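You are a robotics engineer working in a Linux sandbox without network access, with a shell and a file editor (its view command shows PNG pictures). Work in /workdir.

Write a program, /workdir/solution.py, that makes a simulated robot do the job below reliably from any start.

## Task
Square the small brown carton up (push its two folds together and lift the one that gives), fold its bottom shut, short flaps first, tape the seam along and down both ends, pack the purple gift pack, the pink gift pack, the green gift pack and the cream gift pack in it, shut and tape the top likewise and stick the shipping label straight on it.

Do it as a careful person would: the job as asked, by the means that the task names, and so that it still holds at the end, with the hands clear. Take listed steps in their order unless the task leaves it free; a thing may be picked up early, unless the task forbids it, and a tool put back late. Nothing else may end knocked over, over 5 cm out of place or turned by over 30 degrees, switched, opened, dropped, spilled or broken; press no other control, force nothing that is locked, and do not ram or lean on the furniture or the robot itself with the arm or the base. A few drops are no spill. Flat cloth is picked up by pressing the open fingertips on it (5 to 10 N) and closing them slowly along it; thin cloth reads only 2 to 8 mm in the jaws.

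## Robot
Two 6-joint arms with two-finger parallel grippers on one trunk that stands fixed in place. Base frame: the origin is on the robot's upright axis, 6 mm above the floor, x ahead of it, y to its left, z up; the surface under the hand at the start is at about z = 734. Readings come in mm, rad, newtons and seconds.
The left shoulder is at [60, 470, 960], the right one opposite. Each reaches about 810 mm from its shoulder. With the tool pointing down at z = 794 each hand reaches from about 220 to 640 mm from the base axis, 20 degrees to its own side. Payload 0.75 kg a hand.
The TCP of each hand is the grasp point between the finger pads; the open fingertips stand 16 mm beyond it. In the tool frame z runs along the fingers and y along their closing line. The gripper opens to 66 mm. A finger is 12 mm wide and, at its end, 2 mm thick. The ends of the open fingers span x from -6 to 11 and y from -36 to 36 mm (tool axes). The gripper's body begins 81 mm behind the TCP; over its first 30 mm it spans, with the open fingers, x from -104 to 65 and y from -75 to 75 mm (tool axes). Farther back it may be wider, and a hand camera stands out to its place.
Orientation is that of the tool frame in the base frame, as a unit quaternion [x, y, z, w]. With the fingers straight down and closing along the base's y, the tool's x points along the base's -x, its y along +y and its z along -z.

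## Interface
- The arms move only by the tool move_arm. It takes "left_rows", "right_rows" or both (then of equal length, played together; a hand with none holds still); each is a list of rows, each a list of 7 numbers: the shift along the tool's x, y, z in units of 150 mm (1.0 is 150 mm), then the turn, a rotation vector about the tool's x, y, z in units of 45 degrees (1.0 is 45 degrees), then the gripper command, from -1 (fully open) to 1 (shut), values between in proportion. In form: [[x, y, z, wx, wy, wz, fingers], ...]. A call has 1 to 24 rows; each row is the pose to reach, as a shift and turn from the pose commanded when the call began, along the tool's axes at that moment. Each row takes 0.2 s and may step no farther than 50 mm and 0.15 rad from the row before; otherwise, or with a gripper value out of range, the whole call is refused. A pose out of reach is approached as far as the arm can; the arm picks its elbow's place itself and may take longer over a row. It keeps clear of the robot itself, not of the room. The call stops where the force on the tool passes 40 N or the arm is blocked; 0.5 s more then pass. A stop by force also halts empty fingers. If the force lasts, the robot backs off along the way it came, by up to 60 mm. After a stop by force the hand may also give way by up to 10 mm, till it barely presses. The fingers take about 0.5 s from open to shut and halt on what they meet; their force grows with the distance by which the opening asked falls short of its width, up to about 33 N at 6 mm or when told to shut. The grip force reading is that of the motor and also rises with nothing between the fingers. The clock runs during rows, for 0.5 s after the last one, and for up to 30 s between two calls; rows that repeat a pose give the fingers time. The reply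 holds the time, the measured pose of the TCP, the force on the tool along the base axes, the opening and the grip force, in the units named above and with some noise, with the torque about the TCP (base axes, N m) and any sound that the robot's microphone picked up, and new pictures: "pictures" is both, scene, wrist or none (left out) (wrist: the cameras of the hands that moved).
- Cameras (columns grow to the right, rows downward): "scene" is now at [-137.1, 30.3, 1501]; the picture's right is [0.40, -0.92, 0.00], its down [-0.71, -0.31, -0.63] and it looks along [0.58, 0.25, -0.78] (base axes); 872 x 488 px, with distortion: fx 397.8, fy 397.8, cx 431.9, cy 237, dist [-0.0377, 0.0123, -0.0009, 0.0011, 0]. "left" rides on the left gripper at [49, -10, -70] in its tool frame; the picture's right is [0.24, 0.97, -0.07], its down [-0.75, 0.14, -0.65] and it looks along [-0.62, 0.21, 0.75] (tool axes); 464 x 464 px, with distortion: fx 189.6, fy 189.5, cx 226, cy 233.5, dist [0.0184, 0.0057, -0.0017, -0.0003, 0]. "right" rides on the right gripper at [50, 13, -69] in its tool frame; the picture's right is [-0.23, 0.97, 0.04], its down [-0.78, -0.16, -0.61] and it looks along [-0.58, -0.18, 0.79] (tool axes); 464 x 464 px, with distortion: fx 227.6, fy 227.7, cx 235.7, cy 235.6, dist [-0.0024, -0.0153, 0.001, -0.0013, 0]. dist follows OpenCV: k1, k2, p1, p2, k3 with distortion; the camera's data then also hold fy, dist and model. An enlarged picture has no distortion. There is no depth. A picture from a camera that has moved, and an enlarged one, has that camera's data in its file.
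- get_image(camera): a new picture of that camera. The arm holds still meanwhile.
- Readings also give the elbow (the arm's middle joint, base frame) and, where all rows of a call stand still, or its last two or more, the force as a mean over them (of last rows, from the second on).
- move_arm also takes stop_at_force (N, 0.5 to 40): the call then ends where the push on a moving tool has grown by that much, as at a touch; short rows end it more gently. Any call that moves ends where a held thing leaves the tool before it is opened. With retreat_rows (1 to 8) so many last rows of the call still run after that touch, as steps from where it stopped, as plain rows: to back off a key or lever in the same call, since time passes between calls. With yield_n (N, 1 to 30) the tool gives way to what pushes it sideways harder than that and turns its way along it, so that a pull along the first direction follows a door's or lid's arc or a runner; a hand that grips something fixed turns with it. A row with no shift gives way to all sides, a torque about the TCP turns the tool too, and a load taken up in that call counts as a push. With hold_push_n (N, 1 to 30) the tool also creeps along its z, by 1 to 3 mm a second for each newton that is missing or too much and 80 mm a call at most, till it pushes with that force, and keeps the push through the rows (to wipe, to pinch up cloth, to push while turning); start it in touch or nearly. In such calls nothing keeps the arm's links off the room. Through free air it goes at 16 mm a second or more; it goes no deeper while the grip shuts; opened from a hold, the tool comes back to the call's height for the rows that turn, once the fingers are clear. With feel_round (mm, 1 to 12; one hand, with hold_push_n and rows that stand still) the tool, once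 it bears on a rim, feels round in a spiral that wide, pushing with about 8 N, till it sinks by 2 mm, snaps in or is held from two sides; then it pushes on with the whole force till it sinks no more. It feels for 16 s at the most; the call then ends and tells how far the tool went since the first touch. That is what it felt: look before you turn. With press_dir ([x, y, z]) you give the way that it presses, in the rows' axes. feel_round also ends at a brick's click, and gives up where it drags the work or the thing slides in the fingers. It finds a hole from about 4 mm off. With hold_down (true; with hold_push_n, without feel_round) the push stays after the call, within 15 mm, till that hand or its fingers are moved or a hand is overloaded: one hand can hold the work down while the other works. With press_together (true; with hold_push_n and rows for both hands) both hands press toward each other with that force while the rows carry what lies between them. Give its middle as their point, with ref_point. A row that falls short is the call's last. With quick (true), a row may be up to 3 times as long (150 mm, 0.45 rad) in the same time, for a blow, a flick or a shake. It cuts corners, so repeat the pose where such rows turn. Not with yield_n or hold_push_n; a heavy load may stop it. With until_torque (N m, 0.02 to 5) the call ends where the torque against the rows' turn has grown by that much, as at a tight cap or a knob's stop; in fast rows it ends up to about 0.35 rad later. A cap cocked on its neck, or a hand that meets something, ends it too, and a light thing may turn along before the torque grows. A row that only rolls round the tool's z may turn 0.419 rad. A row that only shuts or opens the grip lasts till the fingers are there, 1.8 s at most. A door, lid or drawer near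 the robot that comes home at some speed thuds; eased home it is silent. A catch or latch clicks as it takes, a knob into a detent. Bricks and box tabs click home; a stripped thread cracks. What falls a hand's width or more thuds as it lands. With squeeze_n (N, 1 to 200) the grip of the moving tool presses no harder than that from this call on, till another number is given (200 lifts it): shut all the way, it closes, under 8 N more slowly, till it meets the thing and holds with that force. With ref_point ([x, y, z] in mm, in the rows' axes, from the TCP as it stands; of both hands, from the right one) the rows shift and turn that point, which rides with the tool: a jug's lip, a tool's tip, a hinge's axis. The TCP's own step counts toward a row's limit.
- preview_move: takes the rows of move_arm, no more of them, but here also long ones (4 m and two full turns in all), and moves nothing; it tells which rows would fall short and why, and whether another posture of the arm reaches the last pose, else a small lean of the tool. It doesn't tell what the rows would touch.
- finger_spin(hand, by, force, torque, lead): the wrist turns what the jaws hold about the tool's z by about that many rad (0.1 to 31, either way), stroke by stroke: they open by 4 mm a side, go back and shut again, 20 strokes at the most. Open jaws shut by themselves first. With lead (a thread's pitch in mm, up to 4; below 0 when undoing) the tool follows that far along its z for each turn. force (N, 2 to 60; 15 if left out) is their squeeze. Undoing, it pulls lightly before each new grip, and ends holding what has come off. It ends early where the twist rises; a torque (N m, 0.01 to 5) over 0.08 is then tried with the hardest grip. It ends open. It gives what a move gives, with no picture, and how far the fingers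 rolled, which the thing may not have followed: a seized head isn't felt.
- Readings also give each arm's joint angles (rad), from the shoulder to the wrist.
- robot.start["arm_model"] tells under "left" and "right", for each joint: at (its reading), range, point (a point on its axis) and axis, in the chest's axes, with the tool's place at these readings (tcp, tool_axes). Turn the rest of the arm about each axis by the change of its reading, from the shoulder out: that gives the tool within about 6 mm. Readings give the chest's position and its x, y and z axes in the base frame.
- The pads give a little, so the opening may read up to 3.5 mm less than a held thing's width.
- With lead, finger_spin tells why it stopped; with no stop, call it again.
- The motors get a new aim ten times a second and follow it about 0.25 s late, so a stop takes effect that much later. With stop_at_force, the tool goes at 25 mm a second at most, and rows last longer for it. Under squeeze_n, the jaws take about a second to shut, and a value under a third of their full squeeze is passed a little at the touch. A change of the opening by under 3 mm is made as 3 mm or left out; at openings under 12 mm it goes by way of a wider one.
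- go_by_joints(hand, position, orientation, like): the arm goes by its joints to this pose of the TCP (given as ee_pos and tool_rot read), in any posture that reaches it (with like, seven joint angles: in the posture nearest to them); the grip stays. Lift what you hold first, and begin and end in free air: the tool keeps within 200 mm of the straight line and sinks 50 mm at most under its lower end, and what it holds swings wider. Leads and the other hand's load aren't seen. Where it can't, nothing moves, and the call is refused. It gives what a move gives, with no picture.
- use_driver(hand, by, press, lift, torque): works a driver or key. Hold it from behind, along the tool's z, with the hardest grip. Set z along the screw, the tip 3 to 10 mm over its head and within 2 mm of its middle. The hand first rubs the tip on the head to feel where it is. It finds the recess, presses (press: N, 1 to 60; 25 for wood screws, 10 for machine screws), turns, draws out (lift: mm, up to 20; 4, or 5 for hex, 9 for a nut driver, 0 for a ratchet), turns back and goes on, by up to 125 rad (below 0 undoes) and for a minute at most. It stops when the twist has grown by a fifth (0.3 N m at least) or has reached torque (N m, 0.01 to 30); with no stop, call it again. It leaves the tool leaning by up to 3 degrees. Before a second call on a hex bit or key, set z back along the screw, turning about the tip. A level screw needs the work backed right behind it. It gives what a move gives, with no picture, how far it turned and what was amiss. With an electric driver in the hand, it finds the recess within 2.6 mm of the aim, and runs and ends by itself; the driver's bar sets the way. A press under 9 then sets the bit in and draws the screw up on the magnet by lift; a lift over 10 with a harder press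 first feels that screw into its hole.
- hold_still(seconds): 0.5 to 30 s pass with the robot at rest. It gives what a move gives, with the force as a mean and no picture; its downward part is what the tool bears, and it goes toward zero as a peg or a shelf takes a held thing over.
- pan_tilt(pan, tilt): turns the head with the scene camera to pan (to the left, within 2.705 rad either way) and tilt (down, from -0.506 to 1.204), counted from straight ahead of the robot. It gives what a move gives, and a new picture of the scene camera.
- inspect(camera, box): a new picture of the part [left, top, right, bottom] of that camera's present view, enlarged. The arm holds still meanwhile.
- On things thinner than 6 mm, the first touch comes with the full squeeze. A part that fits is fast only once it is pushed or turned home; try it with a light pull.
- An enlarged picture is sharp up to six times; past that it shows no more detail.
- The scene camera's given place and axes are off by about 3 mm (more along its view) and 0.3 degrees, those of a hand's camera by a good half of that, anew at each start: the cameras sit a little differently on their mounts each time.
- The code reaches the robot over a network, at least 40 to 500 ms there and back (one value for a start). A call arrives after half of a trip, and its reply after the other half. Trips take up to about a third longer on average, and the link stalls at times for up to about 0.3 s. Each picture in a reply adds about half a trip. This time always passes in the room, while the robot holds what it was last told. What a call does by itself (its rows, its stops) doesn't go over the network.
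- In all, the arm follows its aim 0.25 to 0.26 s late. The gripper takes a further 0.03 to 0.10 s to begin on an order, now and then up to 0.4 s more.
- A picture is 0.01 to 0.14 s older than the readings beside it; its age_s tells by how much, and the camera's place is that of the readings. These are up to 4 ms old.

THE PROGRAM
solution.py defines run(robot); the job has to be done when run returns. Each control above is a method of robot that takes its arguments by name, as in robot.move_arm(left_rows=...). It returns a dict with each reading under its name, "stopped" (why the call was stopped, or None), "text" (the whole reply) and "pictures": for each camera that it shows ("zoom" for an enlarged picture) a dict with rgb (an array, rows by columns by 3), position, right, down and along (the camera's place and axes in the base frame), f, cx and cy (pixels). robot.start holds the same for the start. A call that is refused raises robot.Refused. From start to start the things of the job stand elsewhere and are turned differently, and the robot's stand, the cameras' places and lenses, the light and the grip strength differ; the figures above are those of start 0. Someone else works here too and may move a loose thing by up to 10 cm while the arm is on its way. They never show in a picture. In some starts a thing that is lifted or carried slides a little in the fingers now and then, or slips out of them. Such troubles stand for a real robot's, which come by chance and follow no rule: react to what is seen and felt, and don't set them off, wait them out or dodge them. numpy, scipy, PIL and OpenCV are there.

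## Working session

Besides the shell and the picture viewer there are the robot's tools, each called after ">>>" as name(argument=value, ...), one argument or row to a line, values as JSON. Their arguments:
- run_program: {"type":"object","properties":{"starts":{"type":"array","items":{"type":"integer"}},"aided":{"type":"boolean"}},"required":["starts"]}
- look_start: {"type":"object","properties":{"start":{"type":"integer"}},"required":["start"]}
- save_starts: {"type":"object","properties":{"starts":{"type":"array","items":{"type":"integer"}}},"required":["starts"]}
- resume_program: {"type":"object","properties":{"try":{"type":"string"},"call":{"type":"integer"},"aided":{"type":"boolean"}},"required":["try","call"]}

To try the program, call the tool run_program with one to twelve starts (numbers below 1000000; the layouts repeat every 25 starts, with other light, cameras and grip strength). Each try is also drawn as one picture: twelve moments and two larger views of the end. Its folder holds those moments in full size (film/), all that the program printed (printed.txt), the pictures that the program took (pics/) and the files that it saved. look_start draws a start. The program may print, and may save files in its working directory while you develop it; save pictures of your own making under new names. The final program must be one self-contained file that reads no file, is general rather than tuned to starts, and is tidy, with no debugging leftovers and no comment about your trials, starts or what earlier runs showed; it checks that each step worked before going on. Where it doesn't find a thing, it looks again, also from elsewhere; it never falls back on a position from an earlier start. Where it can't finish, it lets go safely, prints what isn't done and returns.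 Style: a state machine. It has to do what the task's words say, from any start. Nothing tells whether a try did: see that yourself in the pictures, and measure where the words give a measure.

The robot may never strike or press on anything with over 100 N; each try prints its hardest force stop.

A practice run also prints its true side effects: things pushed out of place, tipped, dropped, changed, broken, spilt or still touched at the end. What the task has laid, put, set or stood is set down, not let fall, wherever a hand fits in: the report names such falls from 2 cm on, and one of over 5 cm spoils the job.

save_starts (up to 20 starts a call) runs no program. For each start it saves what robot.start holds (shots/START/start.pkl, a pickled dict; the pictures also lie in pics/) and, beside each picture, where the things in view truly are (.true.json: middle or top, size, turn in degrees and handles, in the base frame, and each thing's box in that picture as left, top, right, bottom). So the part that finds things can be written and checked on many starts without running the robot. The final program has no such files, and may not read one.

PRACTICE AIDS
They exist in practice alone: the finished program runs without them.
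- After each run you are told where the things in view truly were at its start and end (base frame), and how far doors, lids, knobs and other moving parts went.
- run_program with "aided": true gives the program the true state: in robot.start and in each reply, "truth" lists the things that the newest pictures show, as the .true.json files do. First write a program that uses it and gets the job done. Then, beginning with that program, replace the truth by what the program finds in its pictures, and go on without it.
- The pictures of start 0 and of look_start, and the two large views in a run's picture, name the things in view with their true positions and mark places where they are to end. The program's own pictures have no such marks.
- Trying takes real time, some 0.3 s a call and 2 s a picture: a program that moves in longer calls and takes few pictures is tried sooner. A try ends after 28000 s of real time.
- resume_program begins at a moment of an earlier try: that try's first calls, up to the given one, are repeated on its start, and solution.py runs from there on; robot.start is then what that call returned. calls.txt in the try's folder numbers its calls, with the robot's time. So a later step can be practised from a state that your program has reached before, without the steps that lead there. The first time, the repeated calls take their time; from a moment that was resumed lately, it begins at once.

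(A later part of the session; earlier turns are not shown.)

```bash
cd /workdir && cat src/g_job.py
```

```text
# ---------------------------------------------------------------- the job

class Job:
    """The state machine. A state does one step, checks it and gives the next state."""

    OPENING, SQUARING, BOTTOM_UP, UPRIGHT, LABELLING = (380, 90), (380, 10, 0), (395, -25, 65), (384, 14, 65), (384, 85, 100)
    GUN_RAISED = np.radians([10, -10, 130, 0, -30, -10])
    SLOTS = {"purple": (52, 0, 13), "pink": (-8, 0, 8), "green": (61, 1, 15), "cream": (1, 1, 8)}
    TRIES = 4

    def __init__(self, robot):
        self.rig = Rig(robot, self.obstacles)
        self.eyes = Eyes(self.rig)
        self.bench = Bench(self.eyes)
        self.left, self.right = self.rig.arms
        self.gun_home = self.gun_grip = self.label_grip = self.pack_way = None
        self.to_do = ["square the carton up", "shut and tape its bottom", *(f"pack the {c} gift pack" for c in self.SLOTS),
                      "shut and tape its top", "stick the label on"]
        self.state = self.again = self.survey
        self.failures = collections.Counter()

    def run(self):
        while self.state:
            self.step()
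        if self.to_do:
            print("Not done: " + "; ".join(self.to_do) + ".")

    def step(self):
        """Run one state. After trouble, let go and take the job up at `self.again`."""
        state = self.again = self.state
        try:
            self.state = state()
        except Trouble as trouble:
            print(f"{state.__name__}: {trouble}")
            self.failures[state.__name__, len(self.to_do)] += 1
            self.state = self.again if max(self.failures.values()) < self.TRIES else None
            self.let_go()

    def let_go(self):
        """Put down what the hands hold and draw them back; the left one stays on the lid if the taping goes on."""
        rig = self.rig
        for arm in [self.right] if self.state == self.take_gun else [self.right, self.left]:
            try:
                if arm.held and arm.width > 15:
                    self.lay_gun_down() if arm is self.right else self.lay_pack_back()
                arm.held, arm.load = [], 0.0
                rig.fingers([arm], max(OPEN, opening(arm.width + 25)), squeeze_n=200)
                if arm.pose.p[2] < self.bench.table + 300:
                    rig.move({arm: arm.pose.shifted(25 * Z - 50 * arm.pose.R[:, 2])}, mm=10)
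                rig.park(arm)
            except Trouble as trouble:
                print(f"letting go: {trouble}")

    def obstacles(self):
        return self.bench.obstacles()

    def station(self, place):
        """The carton as it is, moved to a place of work."""
        carton = self.bench.carton
        return replace(carton, frame=level(*place[:2], carton.frame.p[2], place[2]))

    def both(self, pose, *steps):
        """Ways for both hands, from a function of the hand's side (1 is left) and a step's numbers."""
        return {arm: [pose(side, *step) for step in steps] for arm, side in ((self.left, 1), (self.right, -1))}

    def look(self, arm, camera, target):
        """A view of a target by a hand's camera, from a given place."""
        poses = [Pose.placing((50, 0, -70), camera, aim(target - camera, x=Z) @ turn(Z, roll) @ turn(Y, 12)) for roll in range(0, 360, 30)]
        self.rig.begin(arm, *([pose] for pose in poses if self.rig.clearance(arm, [pose], self.obstacles(), arm.width).min() > 25))
        return self.eyes.wrist(arm)

    def drag(self, frame, there, middle, spread, check):
        """Slide the carton from one frame to another, under two fingertips on either side of its point `middle`."""
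        def tip(side, part, height):
            axes = aim(-Z * cos(10) - side * Y * sin(10), x=-X)
            return frame.toward(there, part) @ Pose.placing(TIP, middle + vec(0, side * spread, height), axes)

        self.rig.fingers(self.rig.arms, SHUT)
        for arm, way in self.both(tip, (0, 60), (0, 0), (1, 0)).items():
            self.rig.begin(arm, way)
        check()
        self.rig.move(self.both(tip, (0, 15)))
        self.rig.move(self.both(tip, (0, -12), (0.5, -12), (1, -12)), mm=7)
        self.rig.move(self.both(tip, (1, 60)))

    def check_unmoved(self):
        before = self.bench.carton.frame
        if self.bench.see_carton().frame.gap(before)[0] > 4:
            raise Trouble("the carton has been moved")

    def check_pinch(self, *arms):
        if not all(1 < arm.width < 5 for arm in arms):
            raise Trouble("a flap is not between the fingers")

    # ------------------------------------------------------------ getting ready

    def survey(self):
        bench = self.bench
        for arm in self.rig.arms:
            self.rig.move({arm: arm.pose.shifted(Z * max(0.0, 950 - arm.pose.p[2]))}, grip=OPEN)
            self.rig.park(arm)
        bench.white = white_tone(self.eyes.scene(Eyes.AHEAD), bench.table)
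        bench.see_flat_carton(measure_table=True)
        bench.pack_size = np.median([bench.see_pack(colour) for colour in self.SLOTS], axis=0)
        bench.see_gun()
        bench.see_label()
        return self.calibrate_arms

    def calibrate_arms(self):
        """Each hand looks at the things from four sides, which tells where it truly is."""
        rig, bench = self.rig, self.bench
        self.again = self.survey
        shots = []
        for arm, side in ((self.left, 1), (self.right, -1)):
            own = []
            for bearing, slant, roll in ((60, 35, 180), (100, 35, 90), (75, 45, 0), (35, 35, -80)):
                ahead = turn(Z, -side * bearing)[:, 0]
                axes = aim(ahead * sin(slant) - Z * cos(slant), x=ahead) @ turn(Z, side * roll)
                camera = bench.carton.frame.p - 370 * axes[:, 2]
                rig.begin(arm, *([Pose.placing((50, 0, -70), camera + back * unit(arm.shoulder - camera), axes @ turn(Y, 25))]
                                 for back in (0, 50, 100, -50)))
                own.append((arm.motors, rig.call("get_image", camera=arm.side)["pictures"][arm.side], arm.finger_blocks()))
            rig.park(arm)
            arm.camera_offset = camera_offset(arm, [View(picture, arm.forward(q).inverse()) for q, picture, _ in own])
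            shots += [(arm, q, View(picture, Pose(arm.forward(q).R @ arm.camera_offset), fingers)) for q, picture, fingers in own]
        things = [*bench.carton.blocks(), *bench.pack_blocks(), *moved(bench.gun, Gun.SHAPE),
                  *moved(bench.label, [*Label.EDGE, Label.FEEDER])]
        zeros, shift, share = calibrate(shots, things)
        before = bench.base
        bench.see_flat_carton()
        if share < 0.4 or bench.base.gap(before)[0] > 3:
            raise Trouble("the hands' pictures do not agree with the scene")
        for arm, zero in zeros.items():
            arm.zero = zero
        bench.base, self.eyes.shift = bench.base.shifted(shift), shift
        bench.table += shift[2]
        return self.place_carton

    # ------------------------------------------------------------ squaring the carton up

    def place_carton(self):
        """Slide the flat carton under two fingertips to where the hands have room beside its folds."""
        bench = self.bench
        bench.see_flat_carton()
        base, neighbours = bench.base, bench.neighbours()
        sheet = lattice(loop([(137, 122, 5), (137, -292, 5), (-137, -292, 5), (-137, 122, 5)]))
        hands = lattice([box((-40, 0), (130, 165), (35, 35)), box((-50, 10), (-355, -300), (55, 55))])
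        liked = level(*self.OPENING, bench.table)
        frames = [liked.shifted(by).turned(Z, yaw) for by in grid(30, 80, 10) for yaw in range(-8, 13, 4)]
        least = min(5, distances(base @ sheet, neighbours).min())
        frames = [f for f in frames if distances(base.toward(f, 0.5) @ sheet, neighbours).min() >= least]
        there = bench.roomiest(liked, [base, *frames], np.concatenate([sheet, hands]))
        if np.abs(there @ sheet - base @ sheet).max() < 12 or self.failures["place_carton", len(self.to_do)] > 1:
            return self.open_carton
        self.drag(base, there, (-35, -85, 8), 160, self.check_flat_carton)
        self.rig.park(self.left, self.right)
        bench.see_flat_carton()
        if np.abs(there @ sheet - bench.base @ sheet).max() > 20:
            raise Trouble("the carton did not slide with the hands")
        return self.open_carton

    def check_flat_carton(self):
        bench = self.bench
        seen, share = slide([self.eyes.close(bench.carton.blocks())], Carton.lying(Pose(), 2).blocks(), bench.base)
        if share < 0.35 or seen.gap(bench.base)[0] > 4:
            raise Trouble("the carton has been moved")

    def open_carton(self):
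        """Push the two folds together and lift the right one."""
        rig, bench, left, right = self.rig, self.bench, self.left, self.right
        self.again = self.check_opened
        bench.see_flat_carton()
        along, tries = bench.base.R[:, 1], self.failures["check_opened", len(self.to_do)]
        left_fold, right_fold = bench.base @ (-20, 120, 0), bench.base @ (-20, -290, 0)

        def tip(side, at, lean=16.5):
            return Pose.placing((2, -2 * side, 16), at, aim(-Z * cos(lean) - side * along * sin(lean), y=along))

        def beside(side, height):
            return tip(side, (left_fold if side > 0 else right_fold) + 8 * side * along + Z * height)

        def push():
            return (left.force - right.force) @ along / 2

        for arm, way in self.both(beside, (90,), (0,)).items():
            rig.begin(arm, way)
        rig.move(self.both(beside, (50,)), grip=SHUT)
        self.check_flat_carton()
        rig.move(self.both(beside, (14,)), mm=12)
        for arm in (left, right):
            if not rig.touch(arm, -35 * Z) or abs((arm.pose @ TIP)[2] - bench.table) > 9:
                raise Trouble("a fingertip did not come down on the bench")
        floor = (right.pose @ TIP)[2] - bench.table
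        rig.play({left: [left.command.shifted(-4 * Z)]})
        rig.move({right: [beside(-1, floor + 2.5), beside(-1, floor + 2.5).shifted(16 * along)]}, mm=5)
        for _ in range(14):
            if push() < 10:
                rig.play({right: [right.command.shifted(3 * along)]})
        gap = (left.pose.p - right.pose.p) @ along
        rig.play({right: [right.command.shifted((Z + 0.3 * along) * lift) for lift in (8, 16, 22, 26)]})
        eased = left.command
        for _ in range(3 + 2 * tries):
            if push() < 18 + 6 * tries:
                aside = left.force - (left.force @ along) * along - 10 * Z
                rig.play({left: [left.command.shifted(0.3 * aside - 2.5 * along)], right: [right.command.shifted(2.5 * along + Z)]})
        crease = left.pose @ TIP - along * (gap - 9 - Carton.SHORT)
        radius = Carton.SHORT - 2
        for angle in range(10, 78, 8):
            spoke = Z * sin(angle) - along * cos(angle)
            lean = eased.turned(bench.base.R[:, 0], -max(0, angle - 50) / 2, left.pose @ TIP)
            rig.play({left: [left.command.toward(lean, 0.7)], right: right.commands([tip(-1, crease + radius * spoke)])})
            radius += np.clip((right.force @ spoke - 9) / 3, -3, 4)
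        down = [crease + (radius + more) * (Z * sin(angle) - along * cos(angle)) for angle, more in ((60, 2), (45, 4), (25, 6))]
        rig.move({right: [tip(-1, at) for at in (*down, down[-1] - 40 * along + 10 * Z, down[-1] - 60 * along + 90 * Z)]}, mm=20)
        rig.move({left: left.pose.shifted(100 * Z + 20 * along)})
        return self.check_opened

    def check_opened(self):
        self.rig.park(self.left, self.right)
        self.bench.see_lying_carton()
        self.again = self.open_carton
        if self.bench.carton.corner < 12:
            raise Trouble("the carton has not opened")
        return self.stand_carton

    def stand_carton(self):
        """Pinch the raised fold, and roll the carton onto its top flaps."""
        rig, bench, right = self.rig, self.bench, self.right
        self.again = self.check_opened
        across, along = bench.base.R.T[:2]
        corner = bench.carton.corner
        low = bench.base @ (0, 120, Carton.CARD)
        raised = low - Carton.LONG * along + Carton.SHORT * (Z * sin(corner) - along * cos(corner))
        diagonal, sloping = unit(low - raised), along * cos(20) - Z * sin(20)

        def fork(at, slope):
            ahead = (along * cos(slope) - Z * sin(slope)) * cos(20) + across * sin(20)
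            return Pose.placing(TIP, at - 20 * across, aim(ahead, y=along * sin(slope) + Z * cos(slope)))

        def sheet(roll, slope, lift):
            middle = low - 205 * cos(slope) * along + Z * (lift + 205 * sin(slope) + 133 * sin(roll) * cos(slope))
            return Pose(middle, turn(across, -slope) @ aim(Z * sin(roll) - across * cos(roll), y=along))

        grip = sheet(0, 20, 0).inverse() @ fork(low - 368 * sloping, 20)
        rolling = [sheet(*step) @ grip for step in ((0, 20, 0), (20, 14, 12), (45, 8, 15), (70, 3, 15), (90, 0, 15), (90, 0, -5))]
        for slope in (28, 35, 42, 48):
            entry = [fork(raised - 50 * diagonal + 35 * Z, slope), fork(raised + (23 + slope / 4) * diagonal + 10 * Z, slope), rolling[0]]
            if rig.clearance(right, entry, bench.neighbours(), 66).min() > 6:
                break
        rig.fingers([right], OPEN)
        rig.begin(right, entry + rolling)
        rig.move({right: entry}, mm=15)
        rig.fingers([right], SHUT)
        if not 4 < right.width < 16:
            raise Trouble("the fold is not between the fingers")
        self.again = self.check_standing
        bench.carton = Carton(sheet(90, 0, 0).shifted(-20 * across), 25.0)
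        rig.move({right: rolling[1:]}, mm=10, rad=0.08)
        rig.move({right: rolling[-1].shifted(5 * Z)}, mm=0.5, ease=OPEN)
        rig.move({right: right.pose.shifted(30 * Z - 90 * along)}, mm=10)
        return self.check_standing

    def check_standing(self):
        self.again = self.check_opened
        self.rig.park(self.left, self.right)
        self.bench.see_carton(reach=64)
        return self.square_carton

    def square_carton(self):
        """With a short flap in each hand, bend the corners past square and back."""
        rig, bench = self.rig, self.bench
        self.again = self.check_standing
        carton, there = bench.carton, self.station(self.SQUARING)

        def pinch(side, part, corner, lift):
            held = Carton(carton.frame.toward(there.frame, part), corner)
            return held.pinch("left" if side > 0 else "right", -12, 55 + lift, side)

        bending = [(0, carton.corner, 12), (0.5, max(60, carton.corner), 12), (1, 95, 12), (1, 132, 12), (1, 92, 12), (1, 92, -2)]
        rig.fingers(rig.arms, opening(min(40, 97 * sin(carton.corner))))
        for arm, way in self.both(pinch, (0, carton.corner, 55), *bending).items():
            rig.begin(arm, way)
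        self.check_unmoved()
        rig.move(self.both(pinch, (0, carton.corner, 40)))
        rig.move(self.both(pinch, (0, carton.corner, 0)), mm=8)
        rig.fingers(rig.arms, SHUT)
< truncated lines 288-469 >
...n, share = find_held([self.eyes.wrist(right)], Gun.SHAPE, right.pose @ Gun.GRIP.inverse(), Gun.GRIP @ (0, 0, 5), (4, 1, 4, 2, 10, 5))
        if share < 0.4:
            raise Trouble("the tape gun does not sit in the hand")
        self.gun_grip = gun.inverse() @ right.pose
        return math.degrees(rotvec(Gun.GRIP.R @ self.gun_grip.R.T)[1])

    def roll(self, *steps, mm=4.0, onward=True):
        """Take the gun's roller through places in the seam's frame, each with the handle's slope; gives what was heard."""
        seam, self.rig.heard = self.bench.carton.seam, ""
        self.rig.move({self.right: [seam @ Pose.placing(Gun.ROLLER, place, aim(-Y, x=X * cos(slope) - Z * sin(slope))) @ self.gun_grip
                                    for *place, slope in steps]}, mm=mm, rad=min(0.08, mm / 100), onward=onward)
        return self.rig.heard

    def lay_tape(self):
        """Roll the tape up the far end, along the seam and down the near end, and tip the gun to cut it."""
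        rig, left, carton = self.rig, self.left, self.bench.carton
        self.again = self.take_gun
        self.roll((162, -60, 6, 88), (160, 0, -34, 88), (158, 0, -58, 88), mm=12)
        if "rip" not in self.roll((108, 0, -58, 88), (108, 0, -14, 88)):
            self.roll((165, 0, -14, 88), (165, -60, 30, 88), mm=12)
            raise Trouble("the tape did not take")
        self.roll((108, 0, 4, 82), (102, 0, 0, 60), (96, 0, -9, 45), (43, 0, -11, 45))
        aside = carton.poke(90, 36, 0, 65)
        rig.move({left: [left.pose.shifted(15 * Z), aside.shifted(15 * Z), aside.shifted(-3 * Z)]}, mm=8)
        rig.press(left, 20)
        self.roll((0, 0, -11, 40), (-110, 0, -11, 39), (-126, 0, -7, 38), (-155, 0, -7, 38), (-155, 0, -15, 38))
        self.roll((-119, 0, -15, 38), (-119, 0, -55, 38))
        for slope in (44, 50, 56):
            if "snap" in self.roll((-119, 0, -57, slope)):
                break
        self.roll((-160, 0, -50, 45), (-178, 0, 10, 45), mm=6)
        self.roll((-185, -30, 45, 60), (-100, -200, 60, 75), mm=12)
        return self.put_gun_back

    def lay_gun_down(self):
        rig, right = self.rig, self.right
        rig.travel(right, self.GUN_RAISED)
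        (above, hand), joints = self.gun_way(self.gun_home, 120)
        rig.travel(right, joints)
        rig.move({right: hand}, mm=8)
        right.held, right.load = [], 0.0
        rig.fingers([right], opening(50))
        rig.move({right: above})
        self.bench.gun = self.gun_home

    def put_gun_back(self):
        self.again = self.check_tape
        self.lay_gun_down()
        self.rig.move({self.left: [self.left.pose.shifted(40 * Z), self.left.pose.shifted(150 * (Y + Z))]})
        self.rig.park(self.left, self.right)
        self.bench.see_gun()
        return self.check_tape

    def check_tape(self):
        """The tape has to cover the whole seam and reach well down both ends."""
        bench = self.bench
        carton = bench.see_carton(replace(bench.carton, upper=(90, 90, 70, 70)), loose=(2, 3))
        if min(carton.upper[2:]) < 80:
            self.again = self.spread_flaps if carton.lower else self.fold_bottom_long_flaps
            raise Trouble("the long flaps have come up")
        bench.carton = replace(carton, upper=(90,) * 4)
        near, far = (carton.seam @ Pose(123.5 * way * X, aim(way * X, x=-Z)) for way in (-1, 1))
        view, down = self.eyes.close(carton.blocks()[4:8]), range(12, 33, 5)
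        seam, near = find_tape(view, carton.seam, range(-110, 111, 5)).all(1), find_tape(view, near, down).any(1)
        far = find_tape(self.look(self.right, far @ (-90, -30, 110), far @ (25, 0, 0)), far, down).any(1)
        self.rig.park(self.right)
        self.again = self.hold_lid
        if seam.mean() < 0.92 or min(near.mean(), far.mean()) < 0.8:
            raise Trouble(f"tape covers {seam.mean():.0%} of the seam, {near.mean():.0%} and {far.mean():.0%} of the ends")
        self.tick("shut and tape its top" if carton.lower else "shut and tape its bottom")
        return self.clear_feeder if carton.lower else self.flip_carton

    # ------------------------------------------------------------ packing

    def flip_carton(self):
        """Hold the carton between both hands' tips and roll it over."""
        rig, bench = self.rig, self.bench
        carton = bench.see_carton()
        self.again = self.check_flipped

        def tip(side, out, lift, roll, frame=carton.frame):
            ahead = -side * X * cos(10) - Z * sin(10)
            axes = turn(ahead, -side * (roll + 55)) @ aim(ahead, x=Z)
            return frame @ Pose.placing(TIP, (side * (89 + out), 0, lift - 27), axes)

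        bulk = [tip(side, out, -28, 180, Pose()) @ self.left.points(0) for side in (1, -1) for out in (-10, 20)]
        bulk.append(lattice([box((-89, 89), (-124, 124), (-120, -120))]))
        there = bench.roomiest(carton.frame, [carton.frame.shifted(by) for by in grid(40, 50, 10)], np.concatenate(bulk))
        over = [(-17, 0, 0), *[(-17, 78, roll) for roll in range(0, 181, 45)], (-17, 30, 180, there), (-17, -31, 180, there)]
        rig.fingers(rig.arms, SHUT)
        for arm, way in self.both(tip, (50, 60, 0), *over).items():
            rig.begin(arm, way)
        rig.move(self.both(tip, (12, 0, 0)), mm=20)
        rig.settle({self.left: tip(1, 12, 0, 0), self.right: tip(-1, 12, 0, 0)}, 3)
        rig.move(self.both(tip, *over), mm=10, rad=0.1)
        bench.carton = replace(carton, frame=there)
        rig.move(self.both(tip, (15, -28, 180, there), (50, 100, 180, there)), mm=10)
        return self.check_flipped

    def check_flipped(self):
        bench = self.bench
        self.again = self.flip_carton
        frame = bench.carton.frame
        self.rig.park(self.left, self.right)
        bench.see_carton(Carton(level(*frame.p[:2], bench.table + Carton.LID, frame.yaw), 180 - bench.carton.corner, lower=90.0))
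        return self.spread_flaps

    def spread_flaps(self):
        """Bend both long flaps outward to make room for the hand, and bring the carton within its reach."""
        rig = self.rig
        carton, there = self.bench.see_carton(loose=(2, 3)), self.station(self.UPRIGHT)
        rig.fingers(rig.arms, opening(45))
        ways = {}
        for arm, side, fold in ((self.left, "back", carton.upper[3]), (self.right, "front", carton.upper[2])):
            steps = [(0, fold, 125), (0, fold, 50), *[(k / 4, fold - (65 + fold) * k / 4, 50) for k in (1, 2, 3, 4)],
                     (1, -49, 50), (1, -32, 50), (1, -32, 125)]
            ways[arm] = rig.begin(arm, *([replace(carton, frame=carton.frame.toward(there.frame, part)).pinch(side, 0, out, facing, lean, bend)
                                          for part, bend, out in steps] for lean in (0, -10, 10, -20, 20) for facing in (1, -1)))
        rig.move({arm: way[1] for arm, way in ways.items()}, mm=15)
        rig.fingers(rig.arms, SHUT)
        self.check_pinch(*rig.arms)
        self.bench.carton = there.folded({2: -28, 3: -28})
        rig.move({arm: way[2:-1] for arm, way in ways.items()}, mm=6)
        rig.fingers(rig.arms, OPEN)
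        rig.move({arm: way[-1] for arm, way in ways.items()}, mm=15)
        rig.park(*rig.arms)
        if max(self.bench.see_carton(loose=(2, 3)).upper[2:]) > -18:
            raise Trouble("the long flaps do not stay spread")
        return self.pack_gift if self.bench.packs else self.fold_top_flaps

    def pack_grasp(self, top):
        """The best way to take a pack: the hand in the pack's frame, and its way down."""
        bench, left, height = self.bench, self.left, self.bench.pack_size[2]
        near = [bench.PLATFORM, *bench.carton.blocks()]
        options = []
        for frame in (f for f in (top, top.turned(Z, 180)) if f.R[1, 0] > -0.3):
            for lean, roll in itertools.product((12, 18, 24), range(-21, 28, 3)):
                grip = Pose.placing(TIP, (-14, 0, 9 - height), aim(-Z * cos(lean) - X * sin(lean), x=X))
                hand = (frame @ grip).turned(frame.R[:, 0], -roll, frame @ grip @ TIP)
                hand = hand.shifted(Z * max(0, 33 * abs(sin(roll)) - 6) - frame.R[:, 1] * roll / 9)
                stretch = np.linalg.norm(hand @ (0, 0, -left.HAND) + 50 * Z - left.shoulder)
                room = self.rig.clearance(left, [hand, hand.shifted(50 * Z)], near, 66).min()
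                liked = np.interp(top.p[0], (480, 560), (0, 6))
                cost = abs(roll - liked) + lean / 2 + 3 * max(0, 12 - room) + 5 * max(0, stretch - 592)
                options.append((cost, grip, [hand.shifted(50 * Z), hand]))
        return min(options, key=lambda option: option[0])[1:]

    def pack_gift(self):
        """Take the next pack and lay it in the carton."""
        rig, bench, left = self.rig, self.bench, self.left
        colour = next(c for c in self.SLOTS if c in bench.packs)
        along, layer, roll = self.SLOTS[colour]
        _, width, height = bench.pack_size
        shape = Pack.shape(bench.pack_size)
        carton = bench.see_carton()
        bench.see_pack(colour)
        rig.fingers([left], OPEN)
        rig.begin(left, self.pack_grasp(bench.packs[colour])[1])
        grip, self.pack_way = self.pack_grasp(bench.still_there(left, shape, bench.packs[colour]))
        rig.move({left: self.pack_way}, mm=8)
        rig.fingers([left], SHUT, squeeze_n=14)
        if not width - 6 < left.width < width + 12:
            raise Trouble(f"the {colour} gift pack is not between the fingers")
        left.held = moved(grip.inverse(), shape)
        rig.move({left: self.pack_way[0].shifted(20 * unit(left.shoulder - left.pose.p))}, mm=10)

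        def hand(y, z, tilt=0.0):
            return carton.frame @ Pose((0, y, z + width / 2 * sin(tilt)), turn(X, tilt)) @ grip

        rest = (layer + 1) * height - 45
        above = hand(0.55 * along, height + 145).turned(carton.frame.R[:, 1], 15)
        rig.travel(left, left.postures(above)[0])
        self.check_unmoved()
        rig.move({left: hand(0.55 * along, height + 65)}, mm=20)
        expected = left.pose @ grip.inverse()
        seen, share = find_held([self.eyes.wrist(left).unprinted(expected.p)], shape, expected, grip.p, (6, 1, 4, 2, 10, 2))
        if share > 0.4:
            grip = Pose(seen.inverse() @ left.pose.p, grip.R)
        rig.move({left: [hand(0.55 * along, height + 65), hand(along, rest + 45, roll), hand(along, rest, roll)]}, mm=8)
        rig.settle({left: hand(along, rest, roll)}, 3)
        if left.width < width - 6:
            raise Trouble(f"the {colour} gift pack has slipped out")
        left.held = []
        rig.fingers([left], max(OPEN, opening(left.width + 9)))
        rig.move({left: [hand(along, rest + 45, roll), hand(0.55 * along, height + 100)]}, mm=15)
        laid = carton.frame @ Pose((0, along, rest))
        share = slide([self.eyes.wrist(left).unprinted(laid.p)], shape, laid, (12, 7, 4, 3))[1]
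        rig.move({left: above})
        rig.park(left)
        if share < 0.3 and bench.pack_in(self.eyes.scene(), colour):
            raise Trouble(f"the {colour} gift pack does not lie in the carton")
        del bench.packs[colour]
        self.tick(f"pack the {colour} gift pack")
        return self.pack_gift if bench.packs else self.fold_top_flaps

    def lay_pack_back(self):
        rig, left = self.rig, self.left
        if left.pose.gap(self.bench.carton.frame)[0] < 140:
            rig.move({left: left.pose.shifted(Z * (self.bench.table + 220 - left.pose.p[2]))}, mm=15)
        rig.begin(left, self.pack_way)
        rig.move({left: self.pack_way}, mm=8)

    # ------------------------------------------------------------ labelling

    def clear_feeder(self):
        """Slide the carton away from the label's feeder."""
        carton, there = self.bench.see_carton(), self.station(self.LABELLING)
        self.drag(carton.seam, there.seam, (0, 0, 0), 72, self.check_unmoved)
        self.bench.carton = there
        self.rig.park(self.left, self.right)
        if vec(*self.bench.see_carton().frame.gap(there.frame)) @ (1, 100) > 50:
            raise Trouble("the carton did not slide with the hands")
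        return self.take_label

    def take_label(self):
        """Pinch the end of the label that stands out from its feeder, and peel it off."""
        rig, bench, right = self.rig, self.bench, self.right
        bench.see_label()
        near = [*bench.carton.blocks(), *moved(bench.gun, Gun.BULK)]

        def grip(slope, facing):
            return Pose.placing(TIP, (15 - Label.LENGTH / 2, 0, -3), aim(X * cos(slope) - Z * sin(slope), x=Y * facing))

        def way(label, hand):
            return [label @ hand @ Pose((0, 0, -45)), label @ hand, label @ hand.shifted((-30, 0, 25)), label @ hand.shifted((-90, 0, 160))]

        slopes = [s for s in range(25, 70, 5) if rig.clearance(right, way(bench.label, grip(s, 1)), near, 24).min() > 10] or [70]
        rig.fingers([right], opening(24), squeeze_n=200)
        hand = bench.label.inverse() @ rig.begin(right, *(way(bench.label, grip(s, f)) for s in slopes for f in (1, -1)))[1]
        poses = way(bench.still_there(right, [*Label.EDGE, Label.FEEDER], bench.label), hand)
        rig.move({right: poses[1]}, mm=8)
        rig.settle({right: poses[1]})
        rig.fingers([right], SHUT)
        rig.move({right: poses[2:]}, mm=8)
        self.label_grip, right.held = np.sign(hand.R[1, 0]), [box((-40, 40), (-50, 50), (0, 115))]
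        self.eyes.wrist(right)
        return self.stick_label

    def stick_label(self):
        """Lay the label down from its free end on, beside the tape, and wipe it on."""
        rig, left, right = self.rig, self.left, self.right
        place = self.bench.see_carton().seam @ Pose((3, -45, 0))

        def hand(slope, lift=0.0, back=0.0):
            at = (57 - 99 * cos(slope) - back, 0, 3 + lift + 99 * sin(slope))
            return place @ Pose.placing(TIP, at, aim(X * cos(36) - Z * sin(36), x=Y * self.label_grip))

        def finger(x, lift):
            return place @ Pose.placing((-4, 0, 16), (x, 0, lift), aim(-Y * sin(50) - Z * cos(50), x=Z))

        rig.begin(right, [hand(45, 80), hand(0)])
        rig.move({right: hand(45, 25)}, mm=20)
        self.eyes.close(moved(place, Label.EDGE), 80)
        rig.move({right: [hand(slope) for slope in (45, 30, 15, 0)]}, mm=5)
        rig.begin(left, [finger(35, 60), finger(35, 0)])
        rig.move({left: [finger(35, 15), finger(35, -8)]}, mm=6, grip=SHUT)
        right.held = []
        rig.move({right: hand(0, 4)}, mm=1, ease=opening(10))
        rig.move({right: [hand(0, 8, 30), hand(0, 60, 80)]}, mm=5)
        rig.park(right)
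        rig.move({left: [finger(*step) for step in ((-54, -8), (-54, 15), (0, 15), (0, -8), (54, -8), (54, 60))]}, mm=6)
        rig.park(left)
        self.bench.see_carton()
        self.tick("stick the label on")
        return None

    def tick(self, item):
        if item in self.to_do:
            self.to_do.remove(item)


def run(robot):
    Job(robot).run()
```

```bash
cd /workdir && sed -n 286,472p src/g_job.py
```

```text
        rig.move(self.both(pinch, (0, carton.corner, 0)), mm=8)
        rig.fingers(rig.arms, SHUT)
        self.check_pinch(*rig.arms)
        bench.carton = replace(there, corner=80.0)
        rig.move(self.both(pinch, *bending), mm=12)
        self.check_pinch(*rig.arms)
        bench.carton = replace(there, corner=91.0)
        return self.fold_bottom_short_flaps

    # ------------------------------------------------------------ folding

    def fold_bottom_short_flaps(self):
        """Push both short flaps far in, so that they spring back no higher than level."""
        rig, carton = self.rig, self.bench.carton
        self.again = self.check_bottom_short_flaps

        def pad(side, fold, width=4.0, out=None, along=24):
            tilt = np.interp(fold, (0, 90, 100, 120, 140, 160), (0, -30, -30, -12, 0, 8))
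            return carton.pad("left" if side > 0 else "right", fold, out or np.interp(fold, (90, 150), (57, 50)),
                              -along * side, side, tilt, -side * min(fold, 140) / 7, width)

        if self.left.grip != SHUT:
            rig.fingers(rig.arms, opening(40))
            for arm, way in self.both(pad, (0, 40, 120), (100, 40)).items():
                rig.begin(arm, way)
        rig.move(self.both(pad, (0, 40)), mm=3, ease=opening(40))
        self.bench.carton = carton.folded({0: 90, 1: 90})
        rig.move(self.both(pad, *[(fold, 40) for fold in range(10, 101, 10)]), mm=8)
        rig.move(self.both(pad, (110, 20), (120,)), mm=4, ease=SHUT)
        rig.move(self.both(pad, (130,), (143,), (156,), (168,), (175,)), mm=6)
        rig.move(self.both(pad, (140,), (115,), (90,), (30, 4, 130)))
        return self.check_bottom_short_flaps

    def check_bottom_short_flaps(self):
        self.rig.park(self.left, self.right)
        carton = self.bench.see_carton(loose=(0, 1))
        self.again = self.fold_bottom_short_flaps
        if min(carton.upper[:2]) < 82 or abs(carton.corner - 90) > 6:
            raise Trouble("the short flaps do not stay down")
        self.tick("square the carton up")
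        return self.turn_carton

    def turn_carton(self):
        """Turn the carton by a long flap, so that each hand faces one long flap."""
        rig, left, carton, there = self.rig, self.left, self.bench.see_carton(), self.station(self.BOTTOM_UP)

        def pinch(part, out, facing):
            return replace(carton, frame=carton.frame.toward(there.frame, part)).pinch("back", 30, out, facing, -30)

        rig.fingers([left], opening(40))
        way = rig.begin(left, *([pinch(*step, facing) for step in ((0, 130), (0, 50), (0.5, 52), (1, 50), (1, 130))] for facing in (1, -1)))
        rig.move({left: way[1]}, mm=15)
        rig.fingers([left], SHUT)
        self.check_pinch(left)
        self.bench.carton = there
        rig.move({left: way[2:4]}, mm=12, rad=0.08)
        rig.fingers([left], opening(40))
        rig.move({left: [way[4], way[4].shifted(150 * Y)]})
        if abs(wrapped(self.bench.see_carton().frame.yaw - there.frame.yaw)) > 8:
            raise Trouble("the carton did not turn with the hand")
        return self.fold_bottom_long_flaps

    def fold_bottom_long_flaps(self):
        """Each hand folds a long flap with one finger while the other backs the wall."""
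        rig, left, right = self.rig, self.left, self.right
        carton = self.bench.see_carton(loose=(2, 3))
        outward = carton.frame.R[:, 0]
        rig.fingers(rig.arms, OPEN)
        ways = {}
        for arm, side, sign in ((left, "back", 1), (right, "front", -1)):
            options = [[carton.fork(side, fold, 52, 0, facing, swing=swing) for fold in (-10, 0, 15, 30, 45, 60, 75, 90, 96)]
                       for swing in (0, 12, -12) for facing in (1, -1)]
            ways[arm] = rig.begin(arm, *([way[0].shifted(50 * sign * outward + 15 * Z), *way] for way in options))
        rig.move({arm: way[1] for arm, way in ways.items()}, mm=15)
        self.bench.carton = carton.folded({2: 45, 3: 45})
        rig.move({arm: way[2:] for arm, way in ways.items()}, mm=5)
        rig.press(right, 14)
        rig.move({left: [ways[left][5], ways[left][5].shifted(90 * outward + 60 * Z)]}, mm=20)
        self.bench.see_carton(carton.folded({2: 90, 3: 45}), loose=(3,))
        return self.hold_lid

    def fold_top_flaps(self):
        """Fold the short flaps, and while the left hand holds the near one, the right long flap over them."""
        rig, left, right = self.rig, self.left, self.right
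        carton = self.bench.see_carton(loose=(2, 3, 0, 1))
        outward = carton.frame.R[:, 0]

        def pad(side, fold, out=None):
            out = out or np.interp(fold, (96, 150), (57, 50))
            if side > 0:
                return carton.pad("left", fold, out, -25, -1, -15 if fold < 100 else 3, 10)
            return carton.pad("right", fold, out, np.interp(fold, (110, 150), (-5, 24)), -1, np.interp(fold, (140, 160), (0, 8)), 20)

        rig.fingers(rig.arms, SHUT, squeeze_n=200)
        for arm, way in self.both(pad, (-12, 115), (-18, 60), (96,)).items():
            rig.begin(arm, way)
        rig.move(self.both(pad, (-18, 60)), mm=15)
        self.bench.carton = carton.folded({0: 50, 1: 80})
        rig.move(self.both(pad, *[(fold,) for fold in range(0, 97, 12)]), mm=8)
        rig.move({left: pad(1, 104), right: pad(-1, 120)}, mm=4)
        rig.press(left, 14)
        rig.move({right: [pad(-1, fold) for fold in (130, 145, 160, 172)]}, mm=6)
        rig.move({right: [*(pad(-1, fold) for fold in (140, 115, 90)), pad(-1, 30, 110), pad(-1, 30, 130).shifted(-160 * outward)]})
        carton = self.bench.see_carton(carton.folded({0: 106, 1: 90}), loose=(1,))
        if carton.upper[1] < 78:
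            raise Trouble("the far short flap does not stay down")
        rig.move({left: [carton.pad("left", fold, 74, -25, -1, 5, 10).turned(Z, -30) for fold in (88, 100)]}, mm=5)
        rig.press(left, 14)
        way = [carton.fork("front", fold, np.interp(fold, (0, 60), (64, 52)), -25, -1, 27) for fold in (-40, -20, *range(0, 91, 15), 96)]
        rig.fingers([right], OPEN)
        rig.begin(right, [way[0].shifted(30 * (Z - outward)), *way])
        rig.move({right: way[0]}, mm=15)
        rig.move({right: way[1:]}, mm=5)
        rig.press(right, 14)
        rig.move({left: [left.pose.shifted(130 * Z + 20 * outward), left.pose.shifted(140 * Z + 200 * outward)]}, mm=20)
        self.bench.see_carton(carton.folded({0: 90, 1: 90, 2: 90}), loose=(3,))
        return self.hold_lid

    def hold_lid(self):
        """The left hand folds its long flap and takes over the other one too."""
        rig, left, right, carton = self.rig, self.left, self.right, self.bench.carton
        self.again = self.check_tape
        outward = carton.frame.R[:, 0]
        steps = [(fold, 69, 55) for fold in np.linspace(min(38, carton.upper[3] - 12), 78, 6)]
        way = [carton.poke(fold, out, 30, slope) for fold, out, slope in (*steps, (84, 80, 60), (86, 100, 65), (93, 100, 65))]
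        rig.fingers([left], SHUT)
        rig.begin(left, [way[0].shifted(50 * outward + 30 * Z), *way])
        rig.move({left: way[0]}, mm=15)
        rig.move({left: way[1:]}, mm=6)
        rig.press(left, 20)
        if right.pose.gap(carton.frame)[0] < 200:
            rig.move({right: right.pose.shifted(80 * Z - 120 * outward)})
        rig.park(right)
        if min(self.bench.see_carton(replace(carton, upper=(90,) * 4), loose=(2, 3)).upper[2:]) < 82:
            raise Trouble("the long flaps are not down")
        return self.take_gun

    # ------------------------------------------------------------ taping

    def gun_way(self, gun, height, joints=None):
        """A way down to the lying gun, turned a little where the wrist needs it, and the joints at its beginning."""
        for angle in (0, 3, -3, 6, -6, 9, -9, 12, -12):
            hand = (gun @ Gun.GRIP).turned(Z, angle)
            way = [hand.shifted(height * Z), hand]
            start = self.right.postures(way[0])[0] if joints is None else self.right.solve(way[0], joints)
            if self.right.leeway(way, start) > 0.02:
                return way, start
        raise Trouble("the tape gun's place is out of reach")

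    def take_gun(self):
        rig, bench, right = self.rig, self.bench, self.right
        rig.fingers([right], opening(50))
        bench.see_gun()
        rig.travel(right, self.gun_way(bench.gun, 70)[1])
        gun = bench.still_there(right, Gun.SHAPE, bench.gun)
        (above, hand), _ = self.gun_way(gun, 110, right.joints)
        rig.move({right: hand}, mm=12)
        rig.settle({right: hand})
        rig.fingers([right], SHUT)
        if abs(right.width - 23) > 5:
            raise Trouble("the gun's handle is not between the fingers")
        self.gun_home, self.gun_grip, bench.gun = self.gun_home or gun, Gun.GRIP, None
        right.held = [solid for droop in (0, 28) for solid in moved(Gun.GRIP.turned(Y, -droop).inverse(), Gun.BULK)]
        right.load = 4.0
        rig.move({right: above}, mm=12)
        rig.travel(right, self.GUN_RAISED)
        return self.straighten_gun

    def straighten_gun(self):
        """Where the gun's weight has turned it in the fingers, turn it back against the carton's side."""
        self.again = self.take_gun
        self.roll((70, -240, 10, 80), mm=20, onward=False)
        if self.see_gun_in_hand() > 5:
            self.gun_grip = Gun.GRIP
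            self.roll((70, -230, -25, 85), (70, -106, -25, 85), (100, -140, -10, 85), mm=8)
        self.roll((138, -135, 35, 80), mm=15)
        if abs(self.see_gun_in_hand()) > 12:
            raise Trouble("the tape gun sits askew in the hand")
        return self.lay_tape

    def see_gun_in_hand(self):
        """Measure how the hand holds the gun; gives the degrees by which it has drooped."""
        right = self.right
        gun, share = find_held([self.eyes.wrist(right)], Gun.SHAPE, right.pose @ Gun.GRIP.inverse(), Gun.GRIP @ (0, 0, 5), (4, 1, 4, 2, 10, 5))
        if share < 0.4:
            raise Trouble("the tape gun does not sit in the hand")
        self.gun_grip = gun.inverse() @ right.pose
```

```bash
cd /workdir && cat src/b_arms.py
```

```text
# ---------------------------------------------------------------- arms

class Trouble(Exception):
    """A step did not work."""


class Arm:
    """One arm: its kinematics, the zero errors and the lag of its joints, and its commanded pose."""

    UPPER, FORE, HAND, CROOK = 305.8, 300.0, 199.7, 0.1959
    LOW = vec(-3.05, -1.81, 0.22, -3.05, -1.83, -3.05)
    HIGH = vec(3.05, 1.22, 3.10, 3.05, 2.19, 3.05)
    LAG = vec(0.004, 0.001, 0.001, 0.004, 0.005, 0.004)
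    SOFT = vec(0.0, 5.5, 3.0, 15.0, 10.0, 40.0) * 1e-6
    PARKED = vec(0, -0.45, 1.95, 0, 1.64, 0)
    BODY = [box((-35, 20), (-75, 75), (-105, -81)), box((20, 64), (-24, 24), (-105, -67)),
            box((-110, -35), (-22, 22), (-134, -92)), box((-30, 30), (-30, 30), (-228, -105))]
    BODY_POINTS = lattice(BODY)
    FINGER_EDGE = np.array([(13.7, 43.7, -4), (10.1, 33.6, 16), (0.3, 33.1, 16), (-16.3, 37.7, -30)])

    def __init__(self, side, reply):
        self.side = side
        sign = -1.0 if side == "left" else 1.0
        self.signs = vec(sign, 1, 1, sign, 1, sign)
        self.shoulder = vec(60, -470 * sign, 960)
        self.zero = np.zeros(6)
        self.camera_offset = np.zeros(3)
        self.grip, self.load, self.held = OPEN, 0.0, []
        self.read(reply)
        self.command = self.goal = self.reading

    def read(self, reply):
        quaternion = reply[self.side + "_tool_rot"]
        self.reading = Pose(reply[self.side + "_ee_pos"], Rotation.from_quat(quaternion).as_matrix())
        self.motors = self.solve(self.reading, np.delete(reply[self.side + "_joint angles"], 2))
        self.force = np.array(reply[self.side + "_force"])
        self.torque = np.array(reply[self.side + "_wrist_torque"])
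        self.width = reply[self.side + "_width"]

    @property
    def joints(self):
        return self.motors + self.zero

    @property
    def pose(self):
        return self.forward(self.joints)

    def chain(self, joints):
        """The frames of the upper arm, the forearm, the wrist and the tool."""
        q = joints * self.signs
        waist = from_rotvec(Z * q[0])
        upper = Pose(self.shoulder, waist @ from_rotvec(Y * (q[1] + self.CROOK)))
        fore = Pose(upper @ (0, 0, self.UPPER), waist @ from_rotvec(Y * (q[1] + q[2])) @ from_rotvec(Z * q[3]))
        wrist = fore @ Pose((0, 0, self.FORE), from_rotvec(Y * q[4]))
        return upper, fore, wrist, wrist @ Pose((0, 0, self.HAND), from_rotvec(Z * q[5]))

    def forward(self, joints):
        return self.chain(joints)[-1]

    def finger_blocks(self):
        steps = (((-12, 18), 11, 14), ((-34, -12), 19, 34), ((-77, -34), 30, 54))
        inner = self.width / 2 + 1
        return moved(self.pose, [box((-x, x), (k * inner, k * (inner + y)), zs) for zs, x, y in steps for k in (1, -1)])

    def blocks(self):
        """Cuboids that hold the whole arm."""
        upper, fore, _, tool = self.chain(self.joints)
        half = self.width / 2
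        hand = [box((-10, 18), (-half - 14, half + 14), (-8, 22)), box((-30, 30), (-half - 36, half + 36), (-81, -8))]
        hand += [solid * np.r_[1 + 6 / np.linalg.norm(solid[:, :3], axis=0), 1] for solid in self.BODY]
        return [*moved(upper, box((-55, 55), (-50, 50), (-130, 345))),
                *moved(fore, box((-42, 42), (-48, 48), (-40, 325))), *moved(tool, hand)]

    def points(self, width):
        """Points of the hand and of what it holds, in the tool's frame."""
        rims = ((0, 2, 16), (10, 2, 16), (-8, 12, -5), (14, 12, -5), (-17, 22, -30), (20, 22, -30), (0, 36, -60))
        fingers = [(x, side * (width / 2 + y), z) for x, y, z in rims for side in (1, -1)]
        return np.concatenate([self.BODY_POINTS, fingers, *([lattice(self.held)] if self.held else [])])

    def droop(self, joints):
        """How far the joints sag under the arm's weight and its load, and how far friction holds them back."""
        upper, fore, wrist, tool = self.chain(joints)
        axes = np.array([Z, upper.R[:, 1], upper.R[:, 1], fore.R[:, 2], fore.R[:, 1], tool.R[:, 2]])
        origins = np.array([upper.p, upper.p, fore.p, wrist.p, wrist.p, wrist.p])

        def levers(point):
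            return np.cross(axes, point - origins)[:, 2] * self.signs * self.SOFT

        own = (4.5 * levers(wrist.p) + 3.6 * levers(tool.p)) * vec(1, 1, 0.8, 0.2, 0.2, 0)
        held = self.load * levers(tool @ (-60, 0, 20))
        return 0.85 * own + held, self.LAG + 0.9 * np.abs(own) + 0.25 * np.abs(held)

    def postures(self, pose):
        """The joint angles for a pose, with the wrist bent either way."""
        w = pose.p - self.HAND * pose.R[:, 2] - self.shoulder
        a, b = self.UPPER, self.FORE
        bend = math.acos(np.clip((w @ w - a * a - b * b) / (2 * a * b), -1, 1))
        lean = math.atan2(math.hypot(w[0], w[1]), w[2]) - math.atan2(b * math.sin(bend), a + b * math.cos(bend))
        base = [math.atan2(w[1], w[0]), lean - self.CROOK, bend + self.CROOK]
        M = (from_rotvec(Z * base[0]) @ from_rotvec(Y * (lean + bend))).T @ pose.R
        wrist = vec(math.atan2(M[1, 2], M[0, 2]), math.acos(np.clip(M[2, 2], -1, 1)), math.atan2(M[2, 1], -M[2, 0]))
        flipped = wrapped(vec(wrist[0] + math.pi, -wrist[1], wrist[2] + math.pi), 2 * math.pi)
        return [np.r_[base, q] * self.signs for q in (wrist, flipped)]

    def solve(self, pose, near):
        """The joint angles for a pose, in the posture nearest to `near`."""
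        both = [near + wrapped(q - near, 2 * math.pi) for q in self.postures(pose)]
        return min(both, key=lambda q: np.abs(q - near).sum())

    def leeway(self, way, joints):
        """How far (rad) the joints stay from their ends, and the wrist from straight, on a way that begins so."""
        track = [joints]
        for pose in between({self: way}, 40.0, 0.15)[self]:
            track.append(self.solve(pose, track[-1]))
        track = np.array(track) - self.zero
        jerk = np.abs(np.diff(track, axis=0)).max(initial=0.0)
        return min((track - self.LOW).min(), (self.HIGH - track).min(), np.abs(track[:, 4]).min() - 0.15, 1.0 - jerk)

    def commands(self, poses, start=None):
        """Poses to command so that the lagging joints pass through the given ones."""
        q = self.solve(start or self.pose, self.joints)
        lead = self.solve(self.command, self.motors) + self.zero - q
        out = []
        for pose in poses:
            step = self.solve(pose, q) - q
            q = q + step
            sag, lag = self.droop(q)
            full = sag + np.sign(step) * lag
            lead = sag + (lead - sag) * np.exp(-np.abs(step).max() / 0.08)
            span = np.where((full - lead) * step > 0, 0.004, 0.05)
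            lead = lead + (full - lead) * (1 - np.exp(-np.abs(step) / span))
            out.append(self.forward(q - self.zero + lead))
        return out

    def rows(self, commands, grips):
        back = self.command.inverse()
        steps = [back @ pose for pose in commands]
        return [[*(s.p / 150).tolist(), *(rotvec(s.R) / (math.pi / 4)).tolist(), float(g)] for s, g in zip(steps, grips)]

    def halted(self, on_line, commands):
        """Work out what is commanded after a stop."""
        self.command = self.reading
        if on_line and len(commands) > 1:
            along = commands[-1].p - commands[-2].p
            part = (self.reading.p - commands[-1].p) @ along / max(along @ along, 1e-6)
            self.command = commands[-1].shifted(part * along)


def opening(width):
    """The gripper command for this many millimetres."""
    return 1 - width / 33


class Rig:
    """The robot's controls, in terms of poses in the base frame. `obstacles()` gives cuboids to keep clear of."""

    def __init__(self, robot, obstacles):
        self.robot, self.obstacles = robot, obstacles
        self.arms = self.left, self.right = Arm("left", robot.start), Arm("right", robot.start)
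        self.heard = ""

    def call(self, name, **arguments):
        try:
            reply = getattr(self.robot, name)(**arguments)
        except self.robot.Refused as refusal:
            raise Trouble(f"the robot refused: {refusal}") from refusal
        if "left_ee_pos" in reply:
            for arm in self.arms:
                arm.read(reply)
        self.heard += "".join(re.findall("heard:.*", reply["text"]))
        return reply

    def move(self, ways, mm=35.0, rad=0.12, grip=None, onward=False, **options):
        """Move arms through their lists of poses, in step. True if a stop that was asked for ended it.

        With `onward` a way begins at the last goal and not where the arm is, so a push is kept up."""
        ways = {arm: [arm.goal if onward else arm.pose, *(way if isinstance(way, list) else [way])] for arm, way in ways.items()}
        for arm, way in ways.items():
            arm.goal, arm.grip = way[-1], arm.grip if grip is None else grip
        return self.play({arm: arm.commands(track, ways[arm][0]) for arm, track in between(ways, mm, rad).items()}, **options)

    def play(self, commands, ease=None, **options):
        """Send commanded poses as rows, split so that no row and no call is too long. `ease` is the grip at the end."""
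        tracks = between({arm: [arm.command, *poses] for arm, poses in commands.items()}, 45.0, 0.14)
        while any(tracks.values()):
            grips = {arm: np.linspace(arm.grip, arm.grip if ease is None else ease, len(track) + 1)[1:25]
                     for arm, track in tracks.items()}
            rows = {arm.side + "_rows": arm.rows(track[:24], grips[arm]) for arm, track in tracks.items()}
            reply = self.call("move_arm", **rows, **options)
            why = reply["stopped"] or ""
            done = int(next(iter(re.findall(r"in row (\d+)", why)), 24))
            for arm in self.arms:
                sent = [arm.command, *tracks.get(arm, [])[:done]]
                arm.command, arm.grip = sent[-1], grips.get(arm, [arm.grip])[:done][-1]
                if why:
                    arm.halted("row's line" in why, sent)
            if "row's line" in why:
                return True
            if why and not ("left the tool" in why and not any(arm.held for arm in tracks)):
                raise Trouble(why.split(";")[0])
            if any(float(mm) > 15 or float(rad) > 0.15 for mm, rad in re.findall(r"short by (\S+) mm and (\S+) rad", reply["text"])):
                raise Trouble("a pose was out of reach")
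            tracks = {arm: track[done - bool(why):] for arm, track in tracks.items()}
        return False

    def settle(self, goals, within=1.5):
        """Correct what is left between the arms and their goals."""
        for _ in range(2):
            off = {arm: goal for arm, goal in goals.items() if arm.pose.gap(goal)[0] > within}
            if off:
                self.move(off)

    def fingers(self, arms, grip, **options):
        for arm in arms:
            arm.grip = grip
        self.play({arm: [arm.command] * 3 for arm in arms}, **options)

    def touch(self, arm, by):
        """Go slowly until the tool meets something firm. True if it did."""
        return self.move({arm: arm.pose.shifted(by)}, mm=3.0, stop_at_force=10.0)

    def press(self, arm, newtons):
        """Lean down on what the hand touches."""
        for _ in range(5):
            missing = newtons - arm.force[2]
            if missing > 2:
                self.play({arm: [arm.command.shifted(-Z * min(8, missing / 2) * k / 3) for k in (1, 2, 3)]})

    def clearance(self, arm, poses, obstacles, width):
        """How far the hand stays from each obstacle on its way through the poses."""
        points = arm.points(width)
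        return np.min([distances(pose @ points, obstacles) for pose in [poses[0], *between({arm: poses}, 30.0, 0.2)[arm]]], axis=0)

    def travel(self, arm, joints):
        """Go by the joints, on the shortest of a few routes that keeps clear of everything."""
        start = arm.joints
        obstacles = [*self.obstacles(), *(self.right if arm is self.left else self.left).blocks()]

        def poses(stops):
            legs = [np.linspace(a, b, math.ceil(np.abs(b - a).max() / 0.09) + 1)[1:] for a, b in zip(stops, stops[1:])]
            return [arm.forward(q) for leg in legs for q in leg]

        def drawn_back(q, part):
            return np.r_[q[:3] + part * (arm.PARKED[:3] - q[:3]), q[3:]]

        ends = [self.clearance(arm, [pose], obstacles, arm.width) for pose in (arm.pose, arm.forward(joints))]
        wanted = np.minimum(np.min(ends, axis=0) - 2, 30)
        detours = [[]] + [[drawn_back(start, a), drawn_back(joints, b)]
                          for a, b in sorted(itertools.product((0, 0.3, 0.6, 1), repeat=2), key=sum)[1:]]
        routes = []
        for detour in detours:
            route = poses([start, *detour, joints]) or [arm.pose]
            routes.append(((self.clearance(arm, route, obstacles, arm.width) - wanted).min(), route))
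            if routes[-1][0] >= 0:
                break
        self.play({arm: arm.commands(max(routes, key=lambda r: r[0])[1])})
        if np.abs(arm.joints - joints).max() > 0.5:
            self.swing(arm, joints)

    def swing(self, arm, joints):
        """Let the robot take the arm into this posture."""
        pose = arm.forward(joints - arm.zero)
        reply = self.call("go_by_joints", hand=arm.side, position=pose.p.tolist(),
                          orientation=Rotation.from_matrix(pose.R).as_quat().tolist(),
                          like=np.insert(joints - arm.zero, 2, 0.0).tolist())
        arm.command = arm.reading if reply["stopped"] else pose

    def begin(self, arm, *ways):
        """Travel to the beginning of the way that suits the arm best, the earlier the better, and give that way."""
        options = [(way, q, arm.leeway(way, q), 0.003 * rank + 0.01 * np.abs(q - arm.joints).sum())
                   for rank, way in enumerate(ways) for q in arm.postures(way[0])]
        options = [option for option in options if option[2] > 0]
        if not options:
            raise Trouble(f"the {arm.side} hand does not reach there")
        way, joints, _, _ = max(options, key=lambda option: min(option[2], 0.25) - option[3])
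        self.travel(arm, joints)
        return way

    def park(self, *arms):
        for arm in arms:
            if np.abs(arm.joints - arm.PARKED).max() > 0.1:
                self.travel(arm, arm.PARKED)
```

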